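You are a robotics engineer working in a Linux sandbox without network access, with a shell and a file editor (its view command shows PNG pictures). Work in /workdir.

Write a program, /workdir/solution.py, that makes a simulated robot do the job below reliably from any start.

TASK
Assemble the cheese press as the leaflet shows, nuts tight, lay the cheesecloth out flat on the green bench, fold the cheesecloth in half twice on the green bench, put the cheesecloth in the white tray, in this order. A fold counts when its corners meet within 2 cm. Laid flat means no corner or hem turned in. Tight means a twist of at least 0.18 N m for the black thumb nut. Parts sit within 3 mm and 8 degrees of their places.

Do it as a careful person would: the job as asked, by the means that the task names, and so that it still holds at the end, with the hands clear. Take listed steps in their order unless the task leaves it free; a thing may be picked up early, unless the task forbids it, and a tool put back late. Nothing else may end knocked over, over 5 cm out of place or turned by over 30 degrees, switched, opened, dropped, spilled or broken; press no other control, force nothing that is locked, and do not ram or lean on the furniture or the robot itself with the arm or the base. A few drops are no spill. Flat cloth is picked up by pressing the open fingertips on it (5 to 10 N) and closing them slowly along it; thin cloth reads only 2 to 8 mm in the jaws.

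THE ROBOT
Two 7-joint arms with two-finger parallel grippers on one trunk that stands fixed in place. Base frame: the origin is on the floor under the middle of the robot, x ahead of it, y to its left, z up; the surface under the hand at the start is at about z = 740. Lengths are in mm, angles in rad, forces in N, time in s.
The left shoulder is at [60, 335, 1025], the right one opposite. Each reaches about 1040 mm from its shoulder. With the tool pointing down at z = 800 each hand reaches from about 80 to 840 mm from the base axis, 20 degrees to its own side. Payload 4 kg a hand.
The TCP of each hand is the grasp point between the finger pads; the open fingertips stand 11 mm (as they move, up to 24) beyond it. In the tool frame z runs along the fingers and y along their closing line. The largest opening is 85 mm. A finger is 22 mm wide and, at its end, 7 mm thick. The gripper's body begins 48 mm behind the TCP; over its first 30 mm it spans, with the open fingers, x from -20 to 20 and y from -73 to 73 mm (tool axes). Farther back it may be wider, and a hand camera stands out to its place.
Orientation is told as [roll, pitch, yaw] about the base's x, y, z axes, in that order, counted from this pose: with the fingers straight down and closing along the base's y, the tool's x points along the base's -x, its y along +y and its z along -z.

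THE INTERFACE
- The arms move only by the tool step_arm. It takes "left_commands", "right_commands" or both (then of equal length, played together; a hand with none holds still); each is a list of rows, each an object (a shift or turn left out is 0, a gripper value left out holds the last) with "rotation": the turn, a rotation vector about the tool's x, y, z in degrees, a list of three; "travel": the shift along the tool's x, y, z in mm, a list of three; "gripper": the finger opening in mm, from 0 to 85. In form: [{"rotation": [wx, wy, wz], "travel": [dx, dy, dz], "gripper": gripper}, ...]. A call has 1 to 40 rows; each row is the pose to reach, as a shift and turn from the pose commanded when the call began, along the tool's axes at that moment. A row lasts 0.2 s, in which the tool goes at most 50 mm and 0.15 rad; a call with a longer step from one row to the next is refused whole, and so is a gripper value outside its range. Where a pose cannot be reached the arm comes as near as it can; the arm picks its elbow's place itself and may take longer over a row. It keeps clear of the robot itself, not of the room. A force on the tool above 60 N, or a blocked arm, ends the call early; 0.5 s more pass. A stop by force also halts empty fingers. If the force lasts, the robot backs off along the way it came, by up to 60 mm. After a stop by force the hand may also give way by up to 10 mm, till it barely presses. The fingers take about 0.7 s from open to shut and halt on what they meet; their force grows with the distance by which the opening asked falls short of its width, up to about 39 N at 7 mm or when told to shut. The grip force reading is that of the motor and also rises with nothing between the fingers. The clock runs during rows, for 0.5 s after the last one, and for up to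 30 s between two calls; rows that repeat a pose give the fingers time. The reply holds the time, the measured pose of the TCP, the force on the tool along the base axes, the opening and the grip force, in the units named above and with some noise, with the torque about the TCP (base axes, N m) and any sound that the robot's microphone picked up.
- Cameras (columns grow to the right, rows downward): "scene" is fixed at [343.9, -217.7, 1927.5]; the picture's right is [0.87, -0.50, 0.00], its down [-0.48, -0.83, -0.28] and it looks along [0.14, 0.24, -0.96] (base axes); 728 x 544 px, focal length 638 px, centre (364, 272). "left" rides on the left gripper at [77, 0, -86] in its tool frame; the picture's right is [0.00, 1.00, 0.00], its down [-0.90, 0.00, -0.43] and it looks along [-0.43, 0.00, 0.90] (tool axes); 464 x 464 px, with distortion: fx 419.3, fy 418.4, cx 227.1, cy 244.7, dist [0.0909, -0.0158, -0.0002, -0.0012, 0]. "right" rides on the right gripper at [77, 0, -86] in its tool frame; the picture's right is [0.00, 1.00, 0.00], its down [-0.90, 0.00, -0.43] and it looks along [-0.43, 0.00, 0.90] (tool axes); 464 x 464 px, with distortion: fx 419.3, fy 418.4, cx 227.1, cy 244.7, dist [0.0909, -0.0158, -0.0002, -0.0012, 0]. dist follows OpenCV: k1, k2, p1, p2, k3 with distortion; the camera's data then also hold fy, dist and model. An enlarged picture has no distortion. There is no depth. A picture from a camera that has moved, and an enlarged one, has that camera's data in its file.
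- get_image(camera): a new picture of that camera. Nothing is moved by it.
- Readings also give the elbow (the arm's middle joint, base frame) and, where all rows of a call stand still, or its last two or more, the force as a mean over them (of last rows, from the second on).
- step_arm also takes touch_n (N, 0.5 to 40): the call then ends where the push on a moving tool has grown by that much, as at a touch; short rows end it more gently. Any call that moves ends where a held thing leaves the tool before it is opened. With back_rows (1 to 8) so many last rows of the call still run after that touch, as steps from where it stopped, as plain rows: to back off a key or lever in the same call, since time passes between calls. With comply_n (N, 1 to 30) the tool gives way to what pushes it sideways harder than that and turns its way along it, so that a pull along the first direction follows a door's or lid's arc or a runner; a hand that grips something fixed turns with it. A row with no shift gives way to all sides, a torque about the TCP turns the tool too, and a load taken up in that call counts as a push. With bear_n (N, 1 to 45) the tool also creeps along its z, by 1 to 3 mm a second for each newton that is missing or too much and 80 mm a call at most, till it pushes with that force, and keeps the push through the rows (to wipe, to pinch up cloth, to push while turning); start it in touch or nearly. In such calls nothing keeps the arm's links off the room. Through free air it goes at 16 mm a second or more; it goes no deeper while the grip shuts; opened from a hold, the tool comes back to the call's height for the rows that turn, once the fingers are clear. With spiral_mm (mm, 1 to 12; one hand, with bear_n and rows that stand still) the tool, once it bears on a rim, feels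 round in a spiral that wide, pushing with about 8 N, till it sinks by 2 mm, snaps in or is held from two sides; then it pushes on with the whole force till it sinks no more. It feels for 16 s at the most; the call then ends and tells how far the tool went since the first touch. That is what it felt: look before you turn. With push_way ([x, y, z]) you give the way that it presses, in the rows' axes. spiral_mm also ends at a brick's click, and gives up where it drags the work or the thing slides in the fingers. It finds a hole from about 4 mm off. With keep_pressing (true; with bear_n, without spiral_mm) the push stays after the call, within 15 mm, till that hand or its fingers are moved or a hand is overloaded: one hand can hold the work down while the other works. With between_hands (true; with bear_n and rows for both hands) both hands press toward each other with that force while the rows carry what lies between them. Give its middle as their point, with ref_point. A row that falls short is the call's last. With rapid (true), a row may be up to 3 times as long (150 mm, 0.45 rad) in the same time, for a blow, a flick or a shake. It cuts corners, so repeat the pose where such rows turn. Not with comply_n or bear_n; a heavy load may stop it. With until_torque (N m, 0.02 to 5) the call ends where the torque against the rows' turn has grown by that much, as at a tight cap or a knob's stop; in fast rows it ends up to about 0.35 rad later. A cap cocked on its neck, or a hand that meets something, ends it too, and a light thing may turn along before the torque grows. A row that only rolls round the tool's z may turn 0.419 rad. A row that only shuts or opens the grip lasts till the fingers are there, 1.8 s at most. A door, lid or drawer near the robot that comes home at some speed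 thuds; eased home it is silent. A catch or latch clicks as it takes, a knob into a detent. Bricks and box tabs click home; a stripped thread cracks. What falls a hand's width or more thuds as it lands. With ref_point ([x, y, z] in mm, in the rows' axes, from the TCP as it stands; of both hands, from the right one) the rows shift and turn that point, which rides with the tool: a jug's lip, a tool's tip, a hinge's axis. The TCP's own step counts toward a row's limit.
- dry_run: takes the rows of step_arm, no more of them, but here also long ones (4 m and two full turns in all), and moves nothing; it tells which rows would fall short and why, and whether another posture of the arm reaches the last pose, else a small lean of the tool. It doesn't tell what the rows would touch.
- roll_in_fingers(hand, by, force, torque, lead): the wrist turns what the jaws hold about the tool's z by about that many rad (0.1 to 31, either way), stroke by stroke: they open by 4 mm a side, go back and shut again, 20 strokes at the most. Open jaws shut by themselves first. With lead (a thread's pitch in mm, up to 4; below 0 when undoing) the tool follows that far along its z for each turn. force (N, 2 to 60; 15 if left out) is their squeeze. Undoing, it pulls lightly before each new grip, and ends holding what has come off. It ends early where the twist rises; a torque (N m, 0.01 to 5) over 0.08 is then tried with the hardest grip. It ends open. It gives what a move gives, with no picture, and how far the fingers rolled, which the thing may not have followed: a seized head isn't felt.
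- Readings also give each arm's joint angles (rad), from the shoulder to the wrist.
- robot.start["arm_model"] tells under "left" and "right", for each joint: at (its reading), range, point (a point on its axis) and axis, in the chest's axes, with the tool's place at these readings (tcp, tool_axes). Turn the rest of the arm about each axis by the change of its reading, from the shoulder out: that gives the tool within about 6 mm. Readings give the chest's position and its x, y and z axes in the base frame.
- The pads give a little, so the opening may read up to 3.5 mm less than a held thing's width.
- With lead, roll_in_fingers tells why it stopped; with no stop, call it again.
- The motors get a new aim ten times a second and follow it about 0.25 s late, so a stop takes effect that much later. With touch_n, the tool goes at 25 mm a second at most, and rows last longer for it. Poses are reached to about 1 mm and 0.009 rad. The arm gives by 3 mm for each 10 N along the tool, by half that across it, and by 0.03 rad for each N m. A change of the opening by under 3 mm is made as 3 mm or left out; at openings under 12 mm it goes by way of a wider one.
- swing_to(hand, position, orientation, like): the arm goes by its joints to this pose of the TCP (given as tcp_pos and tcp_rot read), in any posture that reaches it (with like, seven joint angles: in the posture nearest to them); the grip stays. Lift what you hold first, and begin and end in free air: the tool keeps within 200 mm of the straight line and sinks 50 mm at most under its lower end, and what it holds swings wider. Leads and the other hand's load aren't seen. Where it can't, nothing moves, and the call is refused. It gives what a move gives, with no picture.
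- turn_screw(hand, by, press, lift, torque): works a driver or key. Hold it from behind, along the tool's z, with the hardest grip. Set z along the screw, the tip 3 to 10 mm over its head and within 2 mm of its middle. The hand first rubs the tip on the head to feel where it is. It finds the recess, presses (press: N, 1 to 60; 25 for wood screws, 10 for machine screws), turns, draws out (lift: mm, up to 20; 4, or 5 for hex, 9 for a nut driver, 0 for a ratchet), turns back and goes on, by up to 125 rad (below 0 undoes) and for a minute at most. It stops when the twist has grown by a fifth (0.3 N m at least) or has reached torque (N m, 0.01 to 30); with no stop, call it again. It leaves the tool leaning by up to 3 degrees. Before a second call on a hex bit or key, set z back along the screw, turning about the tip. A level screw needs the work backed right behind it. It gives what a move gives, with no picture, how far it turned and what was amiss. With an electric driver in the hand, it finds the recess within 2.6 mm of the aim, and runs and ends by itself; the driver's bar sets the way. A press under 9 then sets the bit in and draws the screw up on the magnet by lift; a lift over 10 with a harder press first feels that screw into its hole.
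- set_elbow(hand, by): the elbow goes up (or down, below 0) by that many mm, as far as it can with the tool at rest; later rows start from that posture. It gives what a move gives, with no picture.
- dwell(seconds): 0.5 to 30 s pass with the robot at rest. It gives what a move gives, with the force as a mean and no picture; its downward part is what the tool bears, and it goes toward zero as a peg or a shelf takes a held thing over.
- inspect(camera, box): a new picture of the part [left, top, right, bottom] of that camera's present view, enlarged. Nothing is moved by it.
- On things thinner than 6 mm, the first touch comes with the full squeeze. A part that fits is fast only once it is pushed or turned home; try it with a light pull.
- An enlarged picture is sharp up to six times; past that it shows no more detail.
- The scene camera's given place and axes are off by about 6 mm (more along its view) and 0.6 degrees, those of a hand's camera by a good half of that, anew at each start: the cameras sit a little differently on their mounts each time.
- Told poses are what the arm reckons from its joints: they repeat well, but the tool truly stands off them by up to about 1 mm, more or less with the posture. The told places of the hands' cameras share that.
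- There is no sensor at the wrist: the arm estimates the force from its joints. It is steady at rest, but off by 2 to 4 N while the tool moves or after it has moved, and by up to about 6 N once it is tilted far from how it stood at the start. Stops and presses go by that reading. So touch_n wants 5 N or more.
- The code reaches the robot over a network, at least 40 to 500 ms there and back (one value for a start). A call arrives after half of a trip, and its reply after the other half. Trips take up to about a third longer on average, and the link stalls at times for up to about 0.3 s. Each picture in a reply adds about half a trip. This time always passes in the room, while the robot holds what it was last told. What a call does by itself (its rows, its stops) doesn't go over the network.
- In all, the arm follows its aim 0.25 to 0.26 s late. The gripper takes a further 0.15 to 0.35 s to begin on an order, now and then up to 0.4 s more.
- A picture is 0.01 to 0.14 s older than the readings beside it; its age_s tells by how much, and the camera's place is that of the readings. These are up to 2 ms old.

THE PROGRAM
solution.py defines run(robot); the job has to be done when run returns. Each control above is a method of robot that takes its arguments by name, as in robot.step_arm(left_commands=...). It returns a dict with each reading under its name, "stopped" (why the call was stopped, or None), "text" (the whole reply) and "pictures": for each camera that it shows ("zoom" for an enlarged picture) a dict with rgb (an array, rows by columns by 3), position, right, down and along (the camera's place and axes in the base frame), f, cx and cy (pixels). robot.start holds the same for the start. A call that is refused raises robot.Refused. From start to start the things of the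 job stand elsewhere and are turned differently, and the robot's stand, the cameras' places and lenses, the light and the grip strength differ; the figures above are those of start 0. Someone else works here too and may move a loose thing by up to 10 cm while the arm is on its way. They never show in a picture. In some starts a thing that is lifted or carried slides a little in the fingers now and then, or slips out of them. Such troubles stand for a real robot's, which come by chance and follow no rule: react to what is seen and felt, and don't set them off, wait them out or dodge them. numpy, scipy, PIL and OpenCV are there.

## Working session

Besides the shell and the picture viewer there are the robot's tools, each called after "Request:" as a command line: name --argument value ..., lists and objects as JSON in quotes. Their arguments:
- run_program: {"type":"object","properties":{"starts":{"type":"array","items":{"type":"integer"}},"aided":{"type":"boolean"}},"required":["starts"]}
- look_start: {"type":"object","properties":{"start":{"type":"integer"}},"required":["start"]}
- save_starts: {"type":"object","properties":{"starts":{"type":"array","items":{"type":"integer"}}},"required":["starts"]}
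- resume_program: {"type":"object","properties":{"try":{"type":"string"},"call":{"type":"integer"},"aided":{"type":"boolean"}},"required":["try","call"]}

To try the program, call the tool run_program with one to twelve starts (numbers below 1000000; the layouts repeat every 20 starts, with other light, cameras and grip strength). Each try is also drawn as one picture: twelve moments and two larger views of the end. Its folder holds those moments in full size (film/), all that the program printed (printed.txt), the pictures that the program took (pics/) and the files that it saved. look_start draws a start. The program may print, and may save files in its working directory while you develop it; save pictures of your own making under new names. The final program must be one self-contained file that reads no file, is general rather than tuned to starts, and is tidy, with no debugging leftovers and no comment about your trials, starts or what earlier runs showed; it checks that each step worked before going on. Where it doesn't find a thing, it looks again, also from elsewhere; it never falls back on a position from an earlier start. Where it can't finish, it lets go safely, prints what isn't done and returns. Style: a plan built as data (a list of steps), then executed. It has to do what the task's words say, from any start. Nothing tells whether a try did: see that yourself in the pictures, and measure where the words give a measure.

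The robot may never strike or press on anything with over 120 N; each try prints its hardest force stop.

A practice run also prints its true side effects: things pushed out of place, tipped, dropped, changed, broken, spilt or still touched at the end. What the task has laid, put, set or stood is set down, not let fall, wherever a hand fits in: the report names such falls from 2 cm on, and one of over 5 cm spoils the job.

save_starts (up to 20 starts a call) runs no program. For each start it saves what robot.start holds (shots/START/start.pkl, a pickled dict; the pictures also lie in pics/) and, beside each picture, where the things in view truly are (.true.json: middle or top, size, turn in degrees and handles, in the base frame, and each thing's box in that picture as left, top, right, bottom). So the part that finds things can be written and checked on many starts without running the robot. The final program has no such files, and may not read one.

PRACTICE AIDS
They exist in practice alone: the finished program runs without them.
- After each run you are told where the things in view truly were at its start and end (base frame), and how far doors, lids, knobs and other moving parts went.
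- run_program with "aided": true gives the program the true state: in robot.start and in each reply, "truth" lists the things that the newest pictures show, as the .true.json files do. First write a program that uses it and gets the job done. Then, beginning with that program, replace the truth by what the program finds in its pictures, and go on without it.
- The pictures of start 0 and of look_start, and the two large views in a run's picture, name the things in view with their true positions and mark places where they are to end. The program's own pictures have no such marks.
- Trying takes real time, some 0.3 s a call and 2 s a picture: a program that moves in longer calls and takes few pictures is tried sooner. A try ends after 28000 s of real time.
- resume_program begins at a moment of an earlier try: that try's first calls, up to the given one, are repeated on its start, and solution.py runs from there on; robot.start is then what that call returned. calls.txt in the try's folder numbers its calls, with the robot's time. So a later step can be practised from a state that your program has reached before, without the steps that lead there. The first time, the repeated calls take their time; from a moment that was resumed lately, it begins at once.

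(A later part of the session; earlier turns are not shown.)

```bash
cd /workdir; cat dev/50_cloth.py
```

```text
# ---------------------------------------------------------------- the cloth: seeing it

CLOTH = 310.0
CLOTH_TOP = BENCH + 3
CORNERS = ((1, -1), (1, 1), (-1, 1), (-1, -1))


@dataclass
class Sheet:
    """The cloth from above: its outline, and the rectangle that fits it, with x about away from the robot."""
    outline: np.ndarray
    frame: Frame
    size: np.ndarray

    @staticmethod
    def of(outline):
        yaw = wrap(math.radians(cv2.minAreaRect(outline[:, :2].astype(np.float32))[2]), PI / 2)
        frame = Frame(outline.mean(axis=0), about_z(yaw))
        for _ in range(3):
            local, turns, ends = frame.local(outline), [], []
            for axis in (0, 1):
                across = local[:, 1 - axis]
                middle = np.abs(across) < 0.8 * np.percentile(np.abs(across), 90)
                for side in (-1, 1):
                    edge = middle & (local[:, axis] * side > 0)
                    slope, end = np.polyfit(across[edge], local[edge, axis], 1)
                    turns.append((slope if axis else -slope, edge.sum()))
                    ends.append(end)
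            ends = np.reshape(ends, (2, 2))
            turn = np.average([turn for turn, _ in turns], weights=[count ** 2.0 for _, count in turns])
            frame = frame @ Frame(vec(*ends.mean(axis=1), 0), about_z(turn))
        return Sheet(outline, frame, ends[:, 1] - ends[:, 0])

    @property
    def corners(self):
        """Far right, far left, near left and near right."""
        local = self.frame.local(self.outline)[:, :2]
        return self.outline[[np.argmax(local @ signs) for signs in CORNERS]]

    @property
    def area(self):
        return cv2.contourArea(self.outline[:, :2].astype(np.float32))

    def span(self, axis, place):
        """The two ends of the cloth along one of its axes, on the line that is this far from its middle."""
        local = self.frame.local(self.outline)
        halves = [local[local[:, axis] * side > 0] for side in (-1, 1)]
        misses = [np.abs(half[:, 1 - axis] - place) for half in halves]
        return [self.frame.place(half[miss < miss.min() + 15].mean(axis=0)) for half, miss in zip(halves, misses)]

    def corner_way(self, corner):
        """The direction that halves the cloth's angle at this corner, pointing in."""
        offsets = self.outline - corner
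        distance = np.linalg.norm(offsets, axis=1)
        ways = (offsets / np.maximum(distance, 1)[:, None])[(distance > 15) & (distance < 42)]
        sides = np.cross(ways.mean(axis=0), ways)[:, 2] > 0
        return heading(unit(ways[sides].mean(axis=0)) + unit(ways[~sides].mean(axis=0)))


def cloth_mask(view):
    tints = view.bench_tints(1.2)
    return cleaned((tints[..., 1] < -0.15) & (-tints[..., 1] > 0.62 * tints[..., 0]), 5)


def cloth_outline(view):
    for contour in contours_of(cloth_mask(view))[:1]:
        outline = view.on_level(contour, CLOTH_TOP)
        if cv2.contourArea(outline[:, :2].astype(np.float32)) > 0.1 * CLOTH ** 2:
            return outline
    raise Trouble("the cloth was not found")


def see_cloth(job):
    rough = cloth_outline(job.survey())
    low, high = rough.min(axis=0), rough.max(axis=0)
    return Sheet.of(cloth_outline(job.zoom((low + high) / 2, *((high - low)[:2] / 2 + 30))))


def find_lane(job, back, ahead, half_width, wanted):
    """The frame near the wanted point that has most bare bench round this rectangle, and that margin."""
    room = job.room(cv2.dilate(cloth_mask(job.overview), np.ones((7, 7), np.uint8)))
    spots = [(x, y) for x in np.arange(-back, ahead + 1, (back + ahead) / 24) for y in (-half_width, half_width)]
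    spots += [(x, y) for x in (-back, 0, ahead) for y in np.linspace(-half_width, half_width, 25)]
    distance = np.linalg.norm(GROUND - at_height(wanted, BENCH), axis=-1)
    choices = []
    for yaw in np.radians(np.arange(-20, 21, 4)):
        shifts = (about_z(yaw)[:2, :2] @ np.transpose(spots)).T / GRID
        spare = np.min([ndimage.shift(room, -shift, order=0, cval=-50) for shift in shifts], axis=0)
        rating = np.minimum(spare, 16) - 0.0008 * distance ** 2 - 12 * abs(yaw)
        choices.append((rating.max(), GROUND.reshape(-1, 3)[rating.argmax()], yaw, spare.flat[rating.argmax()]))
    _, place, yaw, spare = max(choices, key=lambda choice: choice[0])
    return Frame(place, about_z(yaw)), spare


# ---------------------------------------------------------------- the cloth: holding it

TIP = fingertip(0)


def tips_at(hand, point, yaw, lean=np.zeros(3)):
    """The pose in which the shut fingertips are at the point, leaning more if the arm needs that."""
    lean = within_reach(hand, Pose(point + turned(lean) @ UP * TIP, yaw, lean)).lean
    return Pose(point + turned(lean) @ UP * TIP, yaw, lean)


@dataclass
class Nip:
    """A hand's place at a ridge of cloth: where its shut fingertips are, and which way is out across the ridge.

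    camera is 1 or -1 for the way along the ridge that the hand's camera is on; splay leans the wrist that way.
    """
    point: np.ndarray
    out: float
    camera: float
    splay: float = 0.0

    def pose(self, hand, roll=0.0):
        """With a roll, the wrist leans inward across the ridge."""
        ridge = along(self.out + self.camera * PI / 2)
        yaw = nearest_yaw(heading(ridge) + PI, easy_yaw(hand, self.point))
        lean = turned(np.cross(along(self.out), UP) * roll) @ turned(np.cross(UP, ridge) * self.splay)
        level = Pose.of(Frame(self.point, lean @ about_z(yaw) @ FINGERS_DOWN), yaw)
        return tips_at(hand, self.point, level.yaw, level.lean)

    def moved(self, outward=0.0, up=0.0):
        return Nip(self.point + along(self.out) * outward + UP * up, self.out, self.camera, self.splay)

    def toward(self, other, share):
        return Nip(self.point + (other.point - self.point) * share, self.out + wrap(other.out - self.out) * share,
                   self.camera, self.splay + (other.splay - self.splay) * share)


def posed(nips, outward=0.0, up=0.0, roll=0.0):
    return {hand: nip.moved(outward, up).pose(hand, roll) for hand, nip in nips.items()}


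def carry(job, *stages, **options):
    """Moves the hands together through stages, each of which has a pose for every one of them."""
    job.arms.move_both({hand: [stage[hand] for stage in stages] for hand in stages[0]}, **options)


def come_over(job, poses, opening):
    """Brings the hands through free air to a little above these poses."""
    arms = job.arms
    middle = np.mean([pose.p for pose in poses.values()], axis=0)
    for hand in sorted(poses, key=lambda hand: -poses[hand].p[0]):
        if norm((arms.aim[hand].p - poses[hand].p)[:2]) > 200:
            arms.rise(TRAVEL_Z, [hand])
            aside = poses[hand].shifted(unit(at_height(poses[hand].p - middle, 0)) * 30)
            arms.swing(hand, within_reach(hand, aside.at(TRAVEL_Z)))
    carry(job, {hand: pose.shifted(UP * 60) for hand, pose in poses.items()}, grip=opening)


def pinch(job, nips, opening, force, sweep=False, thickness=0.0, step=6):
    """Presses the open fingers on the cloth and shuts them slowly.

    With sweep the inner finger stays put. The hand rolls so that it stands higher than the outer one by thickness.
    """
    def pose(hand, gap, reach):
        shut = nips[hand].moved((gap - opening) / 2 * sweep, thickness / 2).pose(hand, -thickness / (max(gap, 14) + 7))
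        return shut.shifted(UP * 11 * math.sin(norm(shut.lean)) + shut.frame.R[:, 2] * (TIP - reach))

    arms, reach = job.arms, fingertip(opening)
    touch = {hand: pose(hand, opening, reach) for hand in nips}
    come_over(job, touch, opening)
    carry(job, *({hand: touch[hand].shifted(UP * rise) for hand in nips} for rise in (40, 8, 4, 1)), grip=opening)
    arms.play({hand: [arms.aim[hand]] * 4 for hand in nips}, bear_n=force)
    gaps = [*np.linspace(opening, 14, math.ceil((opening - 14) / step) + 1)[1:], 0, 0, 0, 0]
    arms.play({hand: [pose(hand, gap, 0.3 * reach + 0.7 * fingertip(gap + step)).shifted(arms.aim[hand].p - touch[hand].p)
                      for gap in gaps] for hand in nips}, gaps, bear_n=force)
    check_holding(job, nips)


def check_holding(job, hands=HANDS):
    for hand in hands:
        if not 0.7 < job.arms.gap(hand) < 16:
            raise Trouble(f"the {hand} hand does not hold the cloth")


def scoop(job, nips, opening=44.0, force=8.0, outside=4.0, thickness=0.0):
    """One finger pins the cloth near its edge and the other pushes the edge up against it. Returns the holds."""
    pinch(job, {hand: nip.moved(outside - opening / 2) for hand, nip in nips.items()}, opening, force, True, thickness)
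    return {hand: nip.moved(outside - opening) for hand, nip in nips.items()}


def open_along(job, ways, opening):
    """Opens the fingers while each hand moves its way by half the opening."""
    arms = job.arms
    gaps = [*np.linspace(14, opening, math.ceil((opening - 14) / 8) + 1), opening]
    arms.play({hand: [arms.aim[hand].shifted(way * gap / 2) for gap in gaps] for hand, way in ways.items()}, gaps)


def lift_off(job, hands=HANDS, by=34.0):
    arms = job.arms
    carry(job, {hand: within_reach(hand, arms.aim[hand].shifted(UP * by)) for hand in hands}, speed=100)


def pat(job, nips, strokes, force=5.0):
    """Brings the shut fingertips down on the cloth by way of these (outward, up) places."""
    def stage(outward, up):
        return {hand: nip.moved(outward, up + 11 * abs(math.sin(nip.splay))).pose(hand) for hand, nip in nips.items()}

    arms = job.arms
    carry(job, stage(strokes[0][0], 40), grip=0, rest=3)
    carry(job, *(stage(*stroke) for stroke in strokes), speed=70)
    arms.play({hand: [arms.aim[hand]] * 4 for hand in nips}, bear_n=force)
```

```bash
cd /workdir; cat dev/nip.py; cat dev/cdev.py; cat dev/aid.py; cat dev/main_c20.py
```

```text
def zs(job,tag,cam='right'):
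    r=job.arms.call('get_image',camera=cam); _k[0]+=1; Image.fromarray(r['pictures'][cam]['rgb'][90:410,67:387]).save(f's{_k[0]:02d}_{tag}.png')
def report(job,tag):
    s=see_cloth(job); K=truecorners(); D=K-K.mean(0); D=D@s.frame.R; print(tag,I(s.size),'SPREAD',spreadof(K),'x',I(D[:,0]),'y',I(D[:,1]),'z',I(K[:,2]-740)); return s
def Q(job): print(' q',*[job.arms.joints(h).round(1).tolist() for h in HANDS])
def axes(s): return [at_height(c,BENCH) for c in s.corners],s.frame.R[:,0],s.frame.R[:,1]
def variant():
    f='/workdir/dev/counter'; v=int(open(f).read()); open(f,'w').write(str(v+1)); return v
def flatrep(tag):
    K=truecorners(); F=Frame((K[0]+K[1])/2,about_z(heading(K[1]-K[0])-PI/2)); L=F.local(K)
    print(tag,'w',round(norm(K[1]-K[0])),'K2',I(L[2]),'K3',I(L[3]))
def line(lane,held,half,x,z,out,roll=0.0,splay=None):
    return {h:Nip(lane.place(vec(x,half*SIDE[h],z)),lane.yaw+out,n.camera,n.splay if splay is None else splay).pose(h,roll) for h,n in held.items()}
def spread_side(job,s,lane):
    C=dict(zip(HANDS,s.corners[2:])); N={}
    for h in HANDS:
        o=s.corner_way(C[h])-SIDE[h]*PI/4+PI
        N[h]=Nip(at_height(C[h],BENCH)+along(o-SIDE[h]*PI/2)*6,o,-SIDE[h])
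    held=scoop(job,N,40,7,3); half=CLOTH/2-36
    near=lane.local((held['left'].point+held['right'].point)/2)[0]
    def L(x,z,d=0,r=0): return {h:Nip(lane.place(vec(x,(half-d)*SIDE[h],z)),lane.yaw+SIDE[h]*PI/2,-SIDE[h],-r).pose(h) for h in HANDS}
    carry(job,posed(held,0,36),speed=100)
    carry(job,L(near+40,135,5),L(40,320),L(200,320,0,.2),speed=200,rest=1); check_holding(job)
    carry(job,L(200,296,0,.2),L(-20,46),L(-70,13),L(-141,11),speed=150,rest=1)
    carry(job,L(-146,3),speed=80)
    open_along(job,{h:lane.R[:,1]*SIDE[h] for h in HANDS},46); lift_off(job); zs(job,'s'); flatrep('s0')
def stretch_pair(job,A,B,by=14,inset=9,yaws=None):
    """left presses at A, right at B"""
    g=job.arms; u=unit(at_height(A-B,0)); P={'left':A,'right':B}
    N={h:tips_at(h,at_height(P[h],BENCH),easy_yaw(h,P[h])) for h in HANDS}
    come_over(job,N,0); carry(job,*[{h:N[h].shifted(UP*z) for h in HANDS} for z in(20,8,3)],grip=0)
    g.play({h:[g.aim[h]]*4 for h in HANDS},bear_n=5)
    g.play({h:[g.aim[h].shifted(u*SIDE[h]*by*k/5) for k in(1,2,3,4,5,5)] for h in HANDS},bear_n=5); lift_off(job)
def fold_h(job,s,strip,op=48,half=128,depth=24,drag=50,roll=.55,side=0):
    g=job.arms; o=s.frame.yaw
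    l,r=(np.mean(s.span(0,y),axis=0) for y in(122,-122)); a=(heading(l-r)-PI/2+o)/2
    F=Frame(at_height((l+r)/2,BENCH+2),about_z(a)); held={h:Nip(F.place(vec(0,half*SIDE[h],0)),a,-SIDE[h]) for h in HANDS}
    pinch(job,held,op,8)
    half+=2; L=CLOTH/2+8-depth; end=CLOTH/4-depth
    carry(job,line(F,held,half,0,23,0),line(F,held,half,0,188,0),speed=130); check_holding(job)
    P=lambda back,z,sh=0: line(strip,held,half,end-back,z,0,-roll*sh)
    carry(job,P(L+drag,190),speed=130,rest=2); check_holding(job)
    carry(job,P(L+drag,L+15),P(20+.6*drag,45,.7),P(12,12,1),P(0,8,1),speed=120,rest=1)
    ah=strip.R[:,0]
    open_along(job,dict.fromkeys(HANDS,ah+UP*math.sin(roll)),30)
    g.move_both({h:[g.aim[h].shifted(ah*14),within_reach(h,g.aim[h].shifted(ah*24+UP*30))] for h in HANDS},speed=100)
def state2(job,tag,s,cam):
    zs(job,tag,cam); K=truecorners(); D=(K-K.mean(0))@s.frame.R; print(' ',tag,'x',I(D[:,0]),'y',I(D[:,1]),'z',I(K[:,2]-740))
def fold_mid(job,s,inset,force,op,upright=False,far='right',near='left'):
    g=job.arms; C,X,Y=axes(s); o=s.frame.yaw-PI/2
    m=np.mean([np.mean(s.frame.local(np.array(s.span(1,x)))[:,1]) for x in(-45,0,45)]); E,F=(at_height(p,BENCH+2) for p in s.span(0,m))
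    E,F=(p+Y*(m-s.frame.local(p)[1]) for p in(E,F))
    held={far:Nip(F-X*18,o,1,.2),near:Nip(E+X*inset,o,1,-.28)}
    pinch(job,held,op,force); state2(job,'held',s,near)
    L=163-op/2; end=78-op/2; r=0 if upright else -.55
    st=lambda back,z,sh=0: posed(held,end-back,z,r*sh)
    carry(job,posed(held,0,23),posed(held,0,188),speed=130); check_holding(job); state2(job,'hang',s,near)
    carry(job,st(L+50,190),speed=130,rest=2)
    carry(job,st(L+50,L+15),st(50,45,.7),st(12,12,1),st(0,6 if upright else 8,1),speed=120,rest=1)
    if upright: g.play({h:[g.aim[h]]*3 for h in HANDS},[30]*3)
    else:
        open_along(job,dict.fromkeys(HANDS,-Y+UP*.52),30); carry(job,{h:g.aim[h].shifted(-Y*14) for h in HANDS},speed=100)
    lift_off(job); state2(job,'off',s,near)
    return {h:n.moved(end,-2) for h,n in held.items()}
def transfer(job,s,tray,how,spine=None,t=1.8):
    g=job.arms; C,X,Y=axes(s); o=s.frame.yaw; ty=wrap(tray.yaw,PI/2); T=along(ty); depth=45
    if how in('E2','P2'): N={'left':Nip(C[1]-Y*32,o,-1,-.31),'right':Nip(C[0]+Y*18,o,-1,.25)}
    else: o-=PI/2; N={'right':Nip(C[0]-X*20,o,1,.22),'left':Nip(C[3]+X*24,o,1,-.3)}
    if how=='P2': held={h:n.moved(-38) for h,n in N.items()}; pinch(job,held,48,25)
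    elif how=='R1': held=scoop(job,spine,28,7,21,1.5); depth=20
    else: held=scoop(job,N,50,9,5,t)
    zs(job,'t','left')
    mid=np.mean([n.point for n in held.values()],0); way=1 if how in('E2','P2') else -1; turn=wrap(ty-o+(way<0)*PI)
    def st(m,turn,z): return {h:Nip(at_height(m,z)+about_z(turn)@(n.point-mid),o+turn,n.camera,n.splay).pose(h) for h,n in held.items()}
    carry(job,st(mid,0,775),speed=80)
    carry(job,st(mid-along(o)*60,0,925),speed=110); check_holding(job,held); state2(job,'h',s,'left')
    carry(job,st(mid-along(o)*60,turn/2,935),st(tray.p-T*85,turn,935),speed=130,rest=2); check_holding(job,held)
    carry(job,st(tray.p-T*85,turn,925-depth),st(tray.p+T*(50-depth),turn,785),st(tray.p+T*(87-depth),turn,754),speed=100,rest=1)
    open_along(job,dict.fromkeys(held,T),40); lift_off(job,held,70)
def cheat_calibrate(job):
    T=job.arms.reading
    v=job.survey(); T=job.arms.reading if 'truth' in job.arms.reading else job.arms.robot.start
    for kind,name,pts in((BASE,'cheese press base',[vec(x,0,23) for x in(-72,72)]),(TRAY,'white tray',[vec(x,0,30) for x in(-110,110)])):
        t=(thing(job.arms.robot.start,name) or thing(job.arms.robot.start,'cloth tray'))[0]; t={**t,'centre':t.get('centre',t.get('top'))}; seen=find_from_afar(v,kind,vec(*t['centre']),60)[0]
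        true=Frame(at_height(t['centre'],BENCH),about_z(nearest_yaw(math.radians(t['yaw']),seen.yaw,kind.period)))
        job.scene.remount(np.zeros(6)); px=[job.scene.pixels(seen.place(p)) for p in pts]
        for p,u in zip(pts,px):
            job.scene.remount(job.mounts['scene']); job.add_landmark(job.scene.on_level(u,true.place(p)[2]),true.place(p))
        v.remount(np.zeros(6))
    return true
LAST=[None]
_call2=Arms.call
def _keepreply(self,name,**k):
    r=_call2(self,name,**k)
    if r.get('pictures') and 'truth' in r: LAST[0]=r
    return r
Arms.call=_keepreply
_zoom=Job.zoom
def _z(self,*a):
    v=_zoom(self,*a); _k[0]+=1; Image.fromarray(v.rgb).save(f's{_k[0]:02d}_z.png'); return v
Job.zoom=_z
def truecorners():
    c=thing(LAST[0],'cheesecloth'); return np.array(c[0]['own_corners']) if c else np.zeros((4,3))
def spreadof(K): return round(max(norm((a-b)[:2]) for a in K for b in K))
def I(v): return np.rint(v).astype(int).tolist()
def gaps(job): return [job.arms.gap(h) for h in HANDS]
_ch=check_holding
def check_holding(job,hands=HANDS):
    print(' g',*[job.arms.gap(h) for h in hands]); _ch(job,hands)
def hang(job,tag,hands=HANDS):
    for h in hands: hsnap(job.arms,tag+h,h)
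    K=truecorners(); g=job.arms; m=np.mean([g.tool(h).place(UP*24) for h in HANDS],0); return K-m
import pickle
from PIL import Image
np.set_printoptions(precision=1,suppress=True,linewidth=200)
def proj(c,P):
    d=np.asarray(P,float)-c['position']; z=d@c['along']
    return np.stack([c['cx']+c['f']*(d@c['right'])/z,c['cy']+c['f']*(d@c['down'])/z],-1)
def things(T):
    if isinstance(T,dict): T=T.get('scene',T)
    if isinstance(T,dict): T=T['things']
    return T
def thing(r,n):
    return [t for t in things(r['truth']) if t['name']==n]
_k=[0]
def snap(g,name,c,half=220,z=760):
    sc=g.robot.start['pictures']['scene'] if 'scene' in g.robot.start['pictures'] else SC[0]
    P=np.array([[c[0]+a*half,c[1]+b*half,z] for a in(-1,1) for b in(-1,1)]); u=proj(sc,P)
    box=np.clip([*u.min(0),*u.max(0)],0,[728,544,728,544])
    r=g.call('inspect',camera='scene',box=[int(x) for x in box])
    _k[0]+=1; Image.fromarray(r['pictures']['zoom']['rgb']).save(f's{_k[0]:02d}_{name}.png')
    return r
SC=[None]
def hsnap(g,name,h):
    r=g.call('get_image',camera=h)
    _k[0]+=1; Image.fromarray(r['pictures'][h]['rgb']).save(f's{_k[0]:02d}_{name}.png')
    return r
def state(g,tag,hands=HANDS):
    print(tag,'t',g.reading['time_s'],*[f"{h[0]}: {g.tool(h).p} F{g.force(h)} gap {g.gap(h)} grip {g.reading[h+'_grasp_force']}" for h in hands], g.reading['stopped'] or '')
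import os,re
def startno():
    m=re.search(r'start(\d+)',os.getcwd()); return int(m.group(1)) if m else -1
def cloth(r):
    c=thing(r,'cheesecloth')
    if not c: print('no cloth'); return None
    c=c[0]; print('   cloth',np.array(c['own_corners']).astype(int).tolist(),'top',c['top_z'],'open',c['lies_open']); return np.array(c['own_corners'])
import builtins
_log=open('log.txt','a')
def print(*a,**k):
    builtins.print(*a,file=_log,**k); _log.flush()
_call=Arms.call
def _logged(self,name,**k):
    try: r=_call(self,name,**k)
    except Trouble as e:
        print('  !!',e); raise
    self.ncall=getattr(self,'ncall',0)+1
    if 'left_tcp_pos' in r:
        extra=[l for l in r['text'].split('\n') if not re.match(r'(left_|right_|chest|time_s|(left|right) joints allow)',l)]
        extra=[l.split('; the commanded')[0] for l in extra if 'as much as was asked' not in l and 'amount asked' not in l and not l.startswith('picture')]
        if extra: print(f'  #{self.ncall} {name}:',' | '.join(extra)[:400])
        if any('short' in l for l in extra): print('     q',np.array(r['left_joint angles']).round(2).tolist(),np.array(r['right_joint angles']).round(2).tolist())
    return r
Arms.call=_logged
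def run(robot):
    job=Job(robot); g=job.arms; n=startno(); v=VAR[n]
    print('V',v)
    tray=cheat_calibrate(job)
    try:
        s=see_cloth(job); lane,sp=find_lane(job,160,175,157,vec(480,0,0))
        spread_side(job,s,lane); s=see_cloth(job); C,X,Y=axes(s)
        stretch_pair(job,C[1]+(-X-Y)*14,C[3]+(X+Y)*8)
        s=see_cloth(job); flatrep('s1')
        strip,sp=find_lane(job,85,100,172,vec(420,0,0))
        fold_h(job,s,strip)
        s=see_cloth(job); K=truecorners(); print('F1',I(s.size),'miss',I((K[0]-K[3])@s.frame.R),I((K[1]-K[2])@s.frame.R))
        spine=fold_mid(job,s,*v[:3],upright=v[3]=='R1')
        s=report(job,'F2')
        transfer(job,s,tray,v[3],spine); report(job,'TRAY')
    except Trouble as t:
        print('TROUBLE',t); g.move_both({h:[g.aim[h]]*3 for h in HANDS},grip=40); job.survey()
VAR=dict(zip((213,233,253,74,94,89,109),[(13,8,48,'R1'),(13,20,48,'E1'),(13,35,48,'R1'),(26,20,48,'E2'),(7,20,48,'E1'),(13,20,80,'E2'),(26,8,48,'P2')]))
```

```bash
cd /workdir; cat dev/20_vision.py dev/30_parts.py dev/35_job.py dev/80_exec.py; cat dev/cs2.sh dev/cs.sh; cat dev/grid.py; cat dev/mock.py
```

```text
# ---------------------------------------------------------------- pictures

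MOUNT_DOUBT = vec(3.0, 3.0, 4.0, 0.007, 0.007, 0.007)


class View:
    """A picture with its camera, whose axes are right, down and along. Blockers are shapes in the way."""

    def __init__(self, picture, mount=np.zeros(6), blockers=()):
        self.rgb = np.asarray(picture["rgb"])[..., :3]
        self.smooth = cv2.GaussianBlur(self.rgb.astype(np.float32), (0, 0), 0.7)
        self.blockers = list(blockers)
        axes = np.column_stack([picture["right"], picture["down"], picture["along"]])
        self.told = Frame(vec(*picture["position"]), Rotation.from_matrix(axes).as_matrix())
        self.focal = vec(picture["f"], picture.get("fy", picture["f"]))
        self.centre = vec(picture["cx"], picture["cy"])
        self.dist = np.resize(np.asarray(picture.get("dist", np.zeros(5)), float), 5)
        self.size = vec(self.rgb.shape[1], self.rgb.shape[0])
        self.camera = self.told
        self.remount(mount)

    def remount(self, mount):
        """Sets how far the camera sits off its told place: a shift and a turn, in its own axes."""
        self.camera = self.told @ Frame(mount[:3], turned(mount[3:]))

    def distorted(self, xy):
        k1, k2, p1, p2, k3 = self.dist
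        x, y = xy[..., 0], xy[..., 1]
        r2 = np.minimum(x * x + y * y, 2.0)
        gain = 1 + r2 * (k1 + r2 * (k2 + r2 * k3))
        return np.stack([x * gain + 2 * p1 * x * y + p2 * (r2 + 2 * x * x),
                         y * gain + p1 * (r2 + 2 * y * y) + 2 * p2 * x * y], -1)

    def pixels(self, points):
        local = self.camera.local(points)
        return self.distorted(local[..., :2] / np.maximum(local[..., 2:], 1.0)) * self.focal + self.centre

    def rays(self, pixels):
        seen = (np.asarray(pixels, float) - self.centre) / self.focal
        xy = seen.copy()
        for _ in range(5):
            xy += seen - self.distorted(xy)
        return np.concatenate([xy, np.ones_like(xy[..., :1])], -1) @ self.camera.R.T

    def on_level(self, pixels, z):
        rays = self.rays(pixels)
        return self.camera.p + rays * (z - self.camera.p[2]) / rays[..., 2:]

    def shows(self, pixels, margin=2):
        return np.all((pixels >= margin) & (pixels <= self.size - 1 - margin), axis=-1)

    def tints(self, blur=1.0):
        """Redness, blueness and brightness as logarithms, so that a colour cast is a plain offset."""
        red, green, blue = cv2.split(np.log(cv2.GaussianBlur(self.rgb.astype(np.float32), (0, 0), blur) + 4))
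        return cv2.merge([red - green, blue - green, green])

    def bench_tints(self, blur=1.0):
        """The tints less those of the bench, which is the least red of what the picture shows."""
        tints = self.tints(blur)
        return tints - np.median(tints[tints[..., 0] < np.percentile(tints[..., 0], 15)], axis=0)


def sample(image, pixels):
    """The image's values at these pixels, which may be an array of any shape."""
    flat = np.asarray(pixels, np.float32).reshape(-1, 2)
    padded = np.resize(flat, (-(-len(flat) // 256), 256, 2))
    values = cv2.remap(image, padded, None, cv2.INTER_LINEAR, borderMode=cv2.BORDER_REPLICATE)
    return values.reshape(-1, *image.shape[2:])[:len(flat)].reshape(*np.shape(pixels)[:-1], *image.shape[2:])


def cleaned(mask, size=3):
    disc = cv2.getStructuringElement(cv2.MORPH_ELLIPSE, (size, size))
    return cv2.morphologyEx(cv2.morphologyEx(mask.astype(np.uint8), cv2.MORPH_OPEN, disc), cv2.MORPH_CLOSE, disc)


def contours_of(mask):
    found = cv2.findContours(mask.astype(np.uint8), cv2.RETR_EXTERNAL, cv2.CHAIN_APPROX_NONE)[0]
    return [c[:, 0].astype(float) for c in sorted(found, key=cv2.contourArea, reverse=True)]


def bench_area(tints, margin):
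    """A mask of the bench with all that lies on it, widened by margin pixels."""
    green = cleaned((tints[..., 0] < 0.09) & (np.abs(tints[..., 1]) < 0.08), 5)
    outlines = [c for c in contours_of(green) if len(c) > 40]
    if not outlines:
        return np.ones_like(green)
    hull = cv2.convexHull(np.concatenate(outlines).astype(np.int32))
    area = cv2.fillConvexPoly(np.zeros_like(green), hull, 1)
    return cv2.polylines(area, [hull], True, 1, max(1, int(2 * margin)))


# ---------------------------------------------------------------- the things of the job

def ring(radius, z):
    return np.array([along(i * PI / 6) * radius + UP * z for i in range(12)])


ROD_X = 72.0
ROD_TOP = 140.0
RODS = [body for x in (-ROD_X, ROD_X) for body in (Round(3.9, 24.2, ROD_TOP, x), Round(6.9, 24.1, 24.2, x))]
BAR_HOLES = [Round(4.85, 0.2, 17.9, x) for x in (-ROD_X, ROD_X)]

BASE = Kind("base", Shape([Block((-99.6, -59.5, 3.2), (99.6, 59.5, 22.7)), Round(38.1, 22.7, 26.8), *RODS], face=22.7),
            rest=BENCH, spread=118, patch=ring(50, 23), tint=(0.39, -0.16), period=PI)
HOOP = Kind("hoop", Shape([Round(43.1, 0.8, 51.6)], [Round(38.9, 0.8, 51.6)], face=51.6),
            rest=BENCH + 9, spread=45, patch=ring(41, 52), tint=(0.14, 0.18), tilt=0.2)
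FOLLOWER = Kind("follower", Shape([Round(37.5, 0.2, 13.2), Round(15.9, 13.2, 70.0)], face=13.2, spacing=3.0),
                rest=BENCH + 9, spread=45, patch=ring(27, 13), tint=(0.42, -0.18), tilt=0.2)
BAR = Kind("bar", Shape([Block((-92.1, -15.1, 0.2), (92.1, 15.1, 17.9))], BAR_HOLES, face=17.9),
           rest=BENCH + 13, spread=95, patch=segment(vec(-60, 0, 18), vec(60, 0, 18), 10)[0], tint=(0.47, 0.03),
           tilt=0.65, period=PI)
NUT = Kind("nut", Shape([Round(15.9, 5.6, 16.4)], [Round(4.05, 5.6, 16.4)], face=16.4, spacing=2.5),
           rest=BENCH + 7, spread=18, patch=ring(10, 16), tint=(0.23, 0.14), tilt=0.7)
TRAY = Kind("tray", Shape([Block((-120, -120, 0), (120, 120, 30))], [Block((-117, -117, 4), (117, 117, 30))], face=30, spacing=8.0),
            rest=BENCH, spread=170, patch=ring(118, 30), tint=(0.17, 0.11), period=PI / 2)


# ---------------------------------------------------------------- what the robot knows

GRID = 5.0
GROUND = np.stack(np.meshgrid(np.arange(200, 900, GRID), np.arange(-400, 600, GRID), BENCH, indexing="ij"), -1)[:, :, 0]


class Job:
    """The arms, the cameras and what has been found so far."""

    def __init__(self, robot):
        self.arms = Arms(robot)
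        self.scene = View(self.arms.call("get_image", camera="scene")["pictures"]["scene"])
        self.mounts = {camera: np.zeros(6) for camera in ("scene", *HANDS)}
        self.landmarks = []
        self.overview = None
        self.base = None
        self.fitted = []
        self.loose_nuts = []
        self.carried = None
        self.wound = {-ROD_X: 0.0, ROD_X: 0.0}

    def look(self, hand):
        picture = self.arms.call("get_image", camera=hand)["pictures"][hand]
        return View(picture, self.mounts[hand], [(fingers(self.arms.gap(hand)), self.arms.tool(hand))])

    def zoom(self, centre, half_x, half_y):
        """An enlarged scene picture of this part of the bench."""
        corners = [at_height(centre, BENCH + 20) + vec(a * half_x, b * half_y, 0) for a in (-1, 1) for b in (-1, 1)]
        pixels = self.scene.pixels(np.array(corners))
        box = np.clip([*pixels.min(0), *pixels.max(0)], 0, [*self.scene.size] * 2)
        reply = self.arms.call("inspect", camera="scene", box=[int(value) for value in box])
        return View(reply["pictures"]["zoom"], self.mounts["scene"])

    def survey(self):
        """Parks the arms and takes a picture of the whole bench."""
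        self.arms.park()
        self.overview = View(self.arms.call("get_image", camera="scene")["pictures"]["scene"], self.mounts["scene"])
        return self.overview

    def add_landmark(self, seen, true):
        """Corrects the scene camera by a point that it showed at seen and a hand's camera at true."""
        self.scene.remount(self.mounts["scene"])
        self.landmarks.append((self.scene.pixels(seen), true))
        pixels, points = (np.array(part) for part in zip(*self.landmarks))

        def misses(mount):
            self.scene.remount(mount)
            return np.r_[(self.scene.pixels(points) - pixels).ravel() / 0.7, mount / (2 * MOUNT_DOUBT)]

        self.mounts["scene"] = least_squares(misses, np.zeros(6), x_scale=MOUNT_DOUBT, loss="soft_l1").x
        self.scene.remount(self.mounts["scene"])

    def room(self, also_free=None):
        """For each place of GROUND, how far it is from all but bare bench; below zero where it is covered."""
        pixels = self.overview.pixels(GROUND)
        tints = sample(self.overview.bench_tints(2.0), pixels)
        bare = (tints[..., 0] < 0.17) & (np.abs(tints[..., 1] + 0.02) < 0.1)
        if also_free is not None:
            bare |= sample(also_free, pixels) > 0
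        bare = np.pad(cleaned(bare & self.overview.shows(pixels)), 1)
        return GRID * (ndimage.distance_transform_edt(bare) - ndimage.distance_transform_edt(1 - bare))[1:-1, 1:-1]

    def free_spot(self, footprint):
        """A level frame on bare bench in the left hand's easy reach, with room for these (x, radius) discs."""
        room = self.room()
        distance = np.linalg.norm((GROUND - shoulder("left"))[..., :2], axis=-1)
        awkward = 0.5 * np.maximum(np.abs(distance - 470) - 170, 0) + 0.01 * distance
        for rod in rods_of(self.base):
            awkward += np.maximum(125 - np.linalg.norm(GROUND - rod, axis=-1), 0)
        choices = []
        for yaw in np.arange(12) * PI / 12:
            spare = np.min([ndimage.shift(room, -along(yaw)[:2] * x / GRID, order=0) - radius for x, radius in footprint], axis=0)
            rating = np.minimum(spare, 20) - awkward
            choices.append((rating.max(), GROUND.reshape(-1, 3)[rating.argmax()], yaw))
        _, place, yaw = max(choices, key=lambda choice: choice[0])
        return Frame(place, about_z(yaw))


# ---------------------------------------------------------------- carrying out a plan

@dataclass
class Step:
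    """One step of the plan. Its action checks its own result and raises Trouble if that is not right."""
    name: str
    action: object
    arguments: tuple = ()
    tries: int = 4


def recover(job):
    """Sets down what is carried and takes the hands up, open, from wherever they were stopped."""
    arms = job.arms
    for hand in HANDS:
        arms.resync(hand)
    if job.carried is not None:
        part = job.carried[0]
        arms.grip("left", 0)
        if arms.gap("left") > part.width - 3.5:
            set_down(job)
        job.carried = None
    if "right_still pressing with" in arms.reading:
        release_base(job)
    for hand in HANDS:
        if arms.tool(hand).p[2] < 930:
            arms.grip(hand, min(85.0, max(arms.gap(hand) + 14, 30)))
            arms.move(hand, within_reach(hand, arms.aim[hand].at(950)), speed=120)


def attempt(job, step):
    """Tries a step till it works or its tries are used up. Returns whether it worked."""
    for _ in range(step.tries):
        try:
            step.action(job, *step.arguments)
            return True
        except Trouble as trouble:
            print(f"{step.name}: {trouble}")
        try:
            recover(job)
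        except Trouble as trouble:
            print(f"clearing up: {trouble}")
    return False
#!/bin/bash
for d in $(ls -d /workdir/runs/$1* | sort -V); do echo "## $(basename $d) $(grep -v '   cloth' $d/log.txt | awk '/^F1|^TROUBLE/{f=1} f||!/^ g /' | grep -v 'stops so far[^|]*$\|^ *q ' | cut -c1-${2:-110} | tr '\n' ';' | sed 's/  */ /g; s/, /,/g') $(grep -A12 Traceback $d/printed.txt | tail -4)"; done
#!/bin/bash
for d in $(ls -d /workdir/runs/$1* | sort -V); do echo "## $(basename $d) $(grep -v '   cloth' $d/log.txt | grep -v 'stops so far[^|]*$' | cut -c1-${2:-130} | tr '\n' ';' | sed 's/  */ /g; s/, /,/g') $(grep -A12 Traceback $d/printed.txt | tail -4)"; done
import sys,glob,os,numpy as np,cv2
from PIL import Image
runs,pats,w=sys.argv[1].split(','),sys.argv[2].split(','),int(sys.argv[3]) if len(sys.argv)>3 else 220
only=sys.argv[4].split(',') if len(sys.argv)>4 else None
rows=[]
for run in runs:
  for d in sorted(glob.glob(f'/workdir/runs/{run}_start*'),key=lambda d:int(d.split('start')[1].split('_')[0])):
    if only and d.split('start')[1] not in only: continue
    fs=sorted(f for p in pats for f in glob.glob(f'{d}/{p}'))
    ims=[cv2.resize(np.array(Image.open(f).convert('RGB')),(w,w),interpolation=cv2.INTER_AREA) for f in fs]
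    if ims: cv2.putText(ims[0],d.split('start')[1],(3,18),0,.6,(255,0,255),2); rows.append(ims)
n=max(map(len,rows)); per=max(1,int(os.environ.get('PER',n)))
rows=[r[i:i+per] for r in rows for i in range(0,len(r),per)]; n=min(n,per)
Image.fromarray(np.vstack([np.hstack(r+[np.zeros((w,w,3),np.uint8)]*(n-len(r))) for r in rows])).save('/workdir/v/a.png')
import pickle,json,glob,sys,os,runpy,copy,numpy as np
from scipy.spatial.transform import Rotation as Rt
FD=np.diag([-1.,1,-1])
class Robot:
    class Refused(Exception): pass
    def __init__(s,n):
        s.start=pickle.load(open(f'/workdir/shots/{n}/start.pkl','rb'))
        T=json.load(open(sorted(glob.glob(f'/workdir/shots/{n}/pics/*scene*.true.json'))[0])); s.start['truth']=T if isinstance(T,list) else T['things']
        s.r={k:v for k,v in s.start.items() if k!='pictures'}; s.r['text']=''; s.r['stopped']=None; s.n=0
    def rep(s,**p): s.n+=1; return {**copy.deepcopy({k:v for k,v in s.r.items() if k!='arm_model'}),'pictures':p}
    def step_arm(s,**k):
        for h in('left','right'):
            R=k.get(h+'_commands')
            if not R: continue
            assert len(R)<=40
            p=np.array(s.r[h+'_tcp_pos']); M=Rt.from_euler('xyz',s.r[h+'_tcp_rot']).as_matrix()@FD; lt=np.zeros(3); lr=Rt.identity()
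            for r in R:
                t=np.array(r['travel']); q=Rt.from_rotvec(np.radians(r['rotation']))
                if np.linalg.norm(t-lt)>50.01 or (q*lr.inv()).magnitude()>.4191 or np.linalg.norm((q*lr.inv()).as_rotvec()[:2])>.1501: print('LONG ROW',h,t-lt,(q*lr.inv()).magnitude())
                lt,lr=t,q
                if 'gripper' in r: assert 0<=r['gripper']<=85; s.r[h+'_finger_gap']=max(3,r['gripper'])
            s.r[h+'_tcp_pos']=(p+M@lt).tolist(); s.r[h+'_tcp_rot']=Rt.from_matrix(M@lr.as_matrix()@FD).as_euler('xyz').tolist(); s.j(h)
        return s.rep()
    def j(s,h):
        sd=1 if h=='left' else -1; p=s.r[h+'_tcp_pos']; y=s.r[h+'_tcp_rot'][2]-np.pi-np.arctan2(p[1]-335*sd,p[0]-60)
        s.r[h+'_joint angles']=[0,.5,0,1.4,0,1.3,-sd*((y+np.pi)%(2*np.pi)-np.pi)]
    def swing_to(s,hand,position,orientation,like=None):
        s.r[hand+'_tcp_pos']=position; s.r[hand+'_tcp_rot']=orientation; s.j(hand); return s.rep()
    def get_image(s,camera): return s.rep(**{camera:s.start['pictures'][camera]})
    def inspect(s,camera,box): return s.rep(zoom=s.start['pictures'][camera])
    def __getattr__(s,n): return lambda **k:s.rep()
for a in sys.argv[1:]:
    d=f'/tmp/mock_start{a}'; os.system(f'rm -rf {d}; mkdir {d}'); os.chdir(d); R=Robot(2)
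    runpy.run_path('/workdir/solution.py')['run'](R)
    L=open('log.txt').read().strip().split('\n') if os.path.exists('log.txt') else ['']
    print(a,'calls',R.n,L[-1][:100])
```

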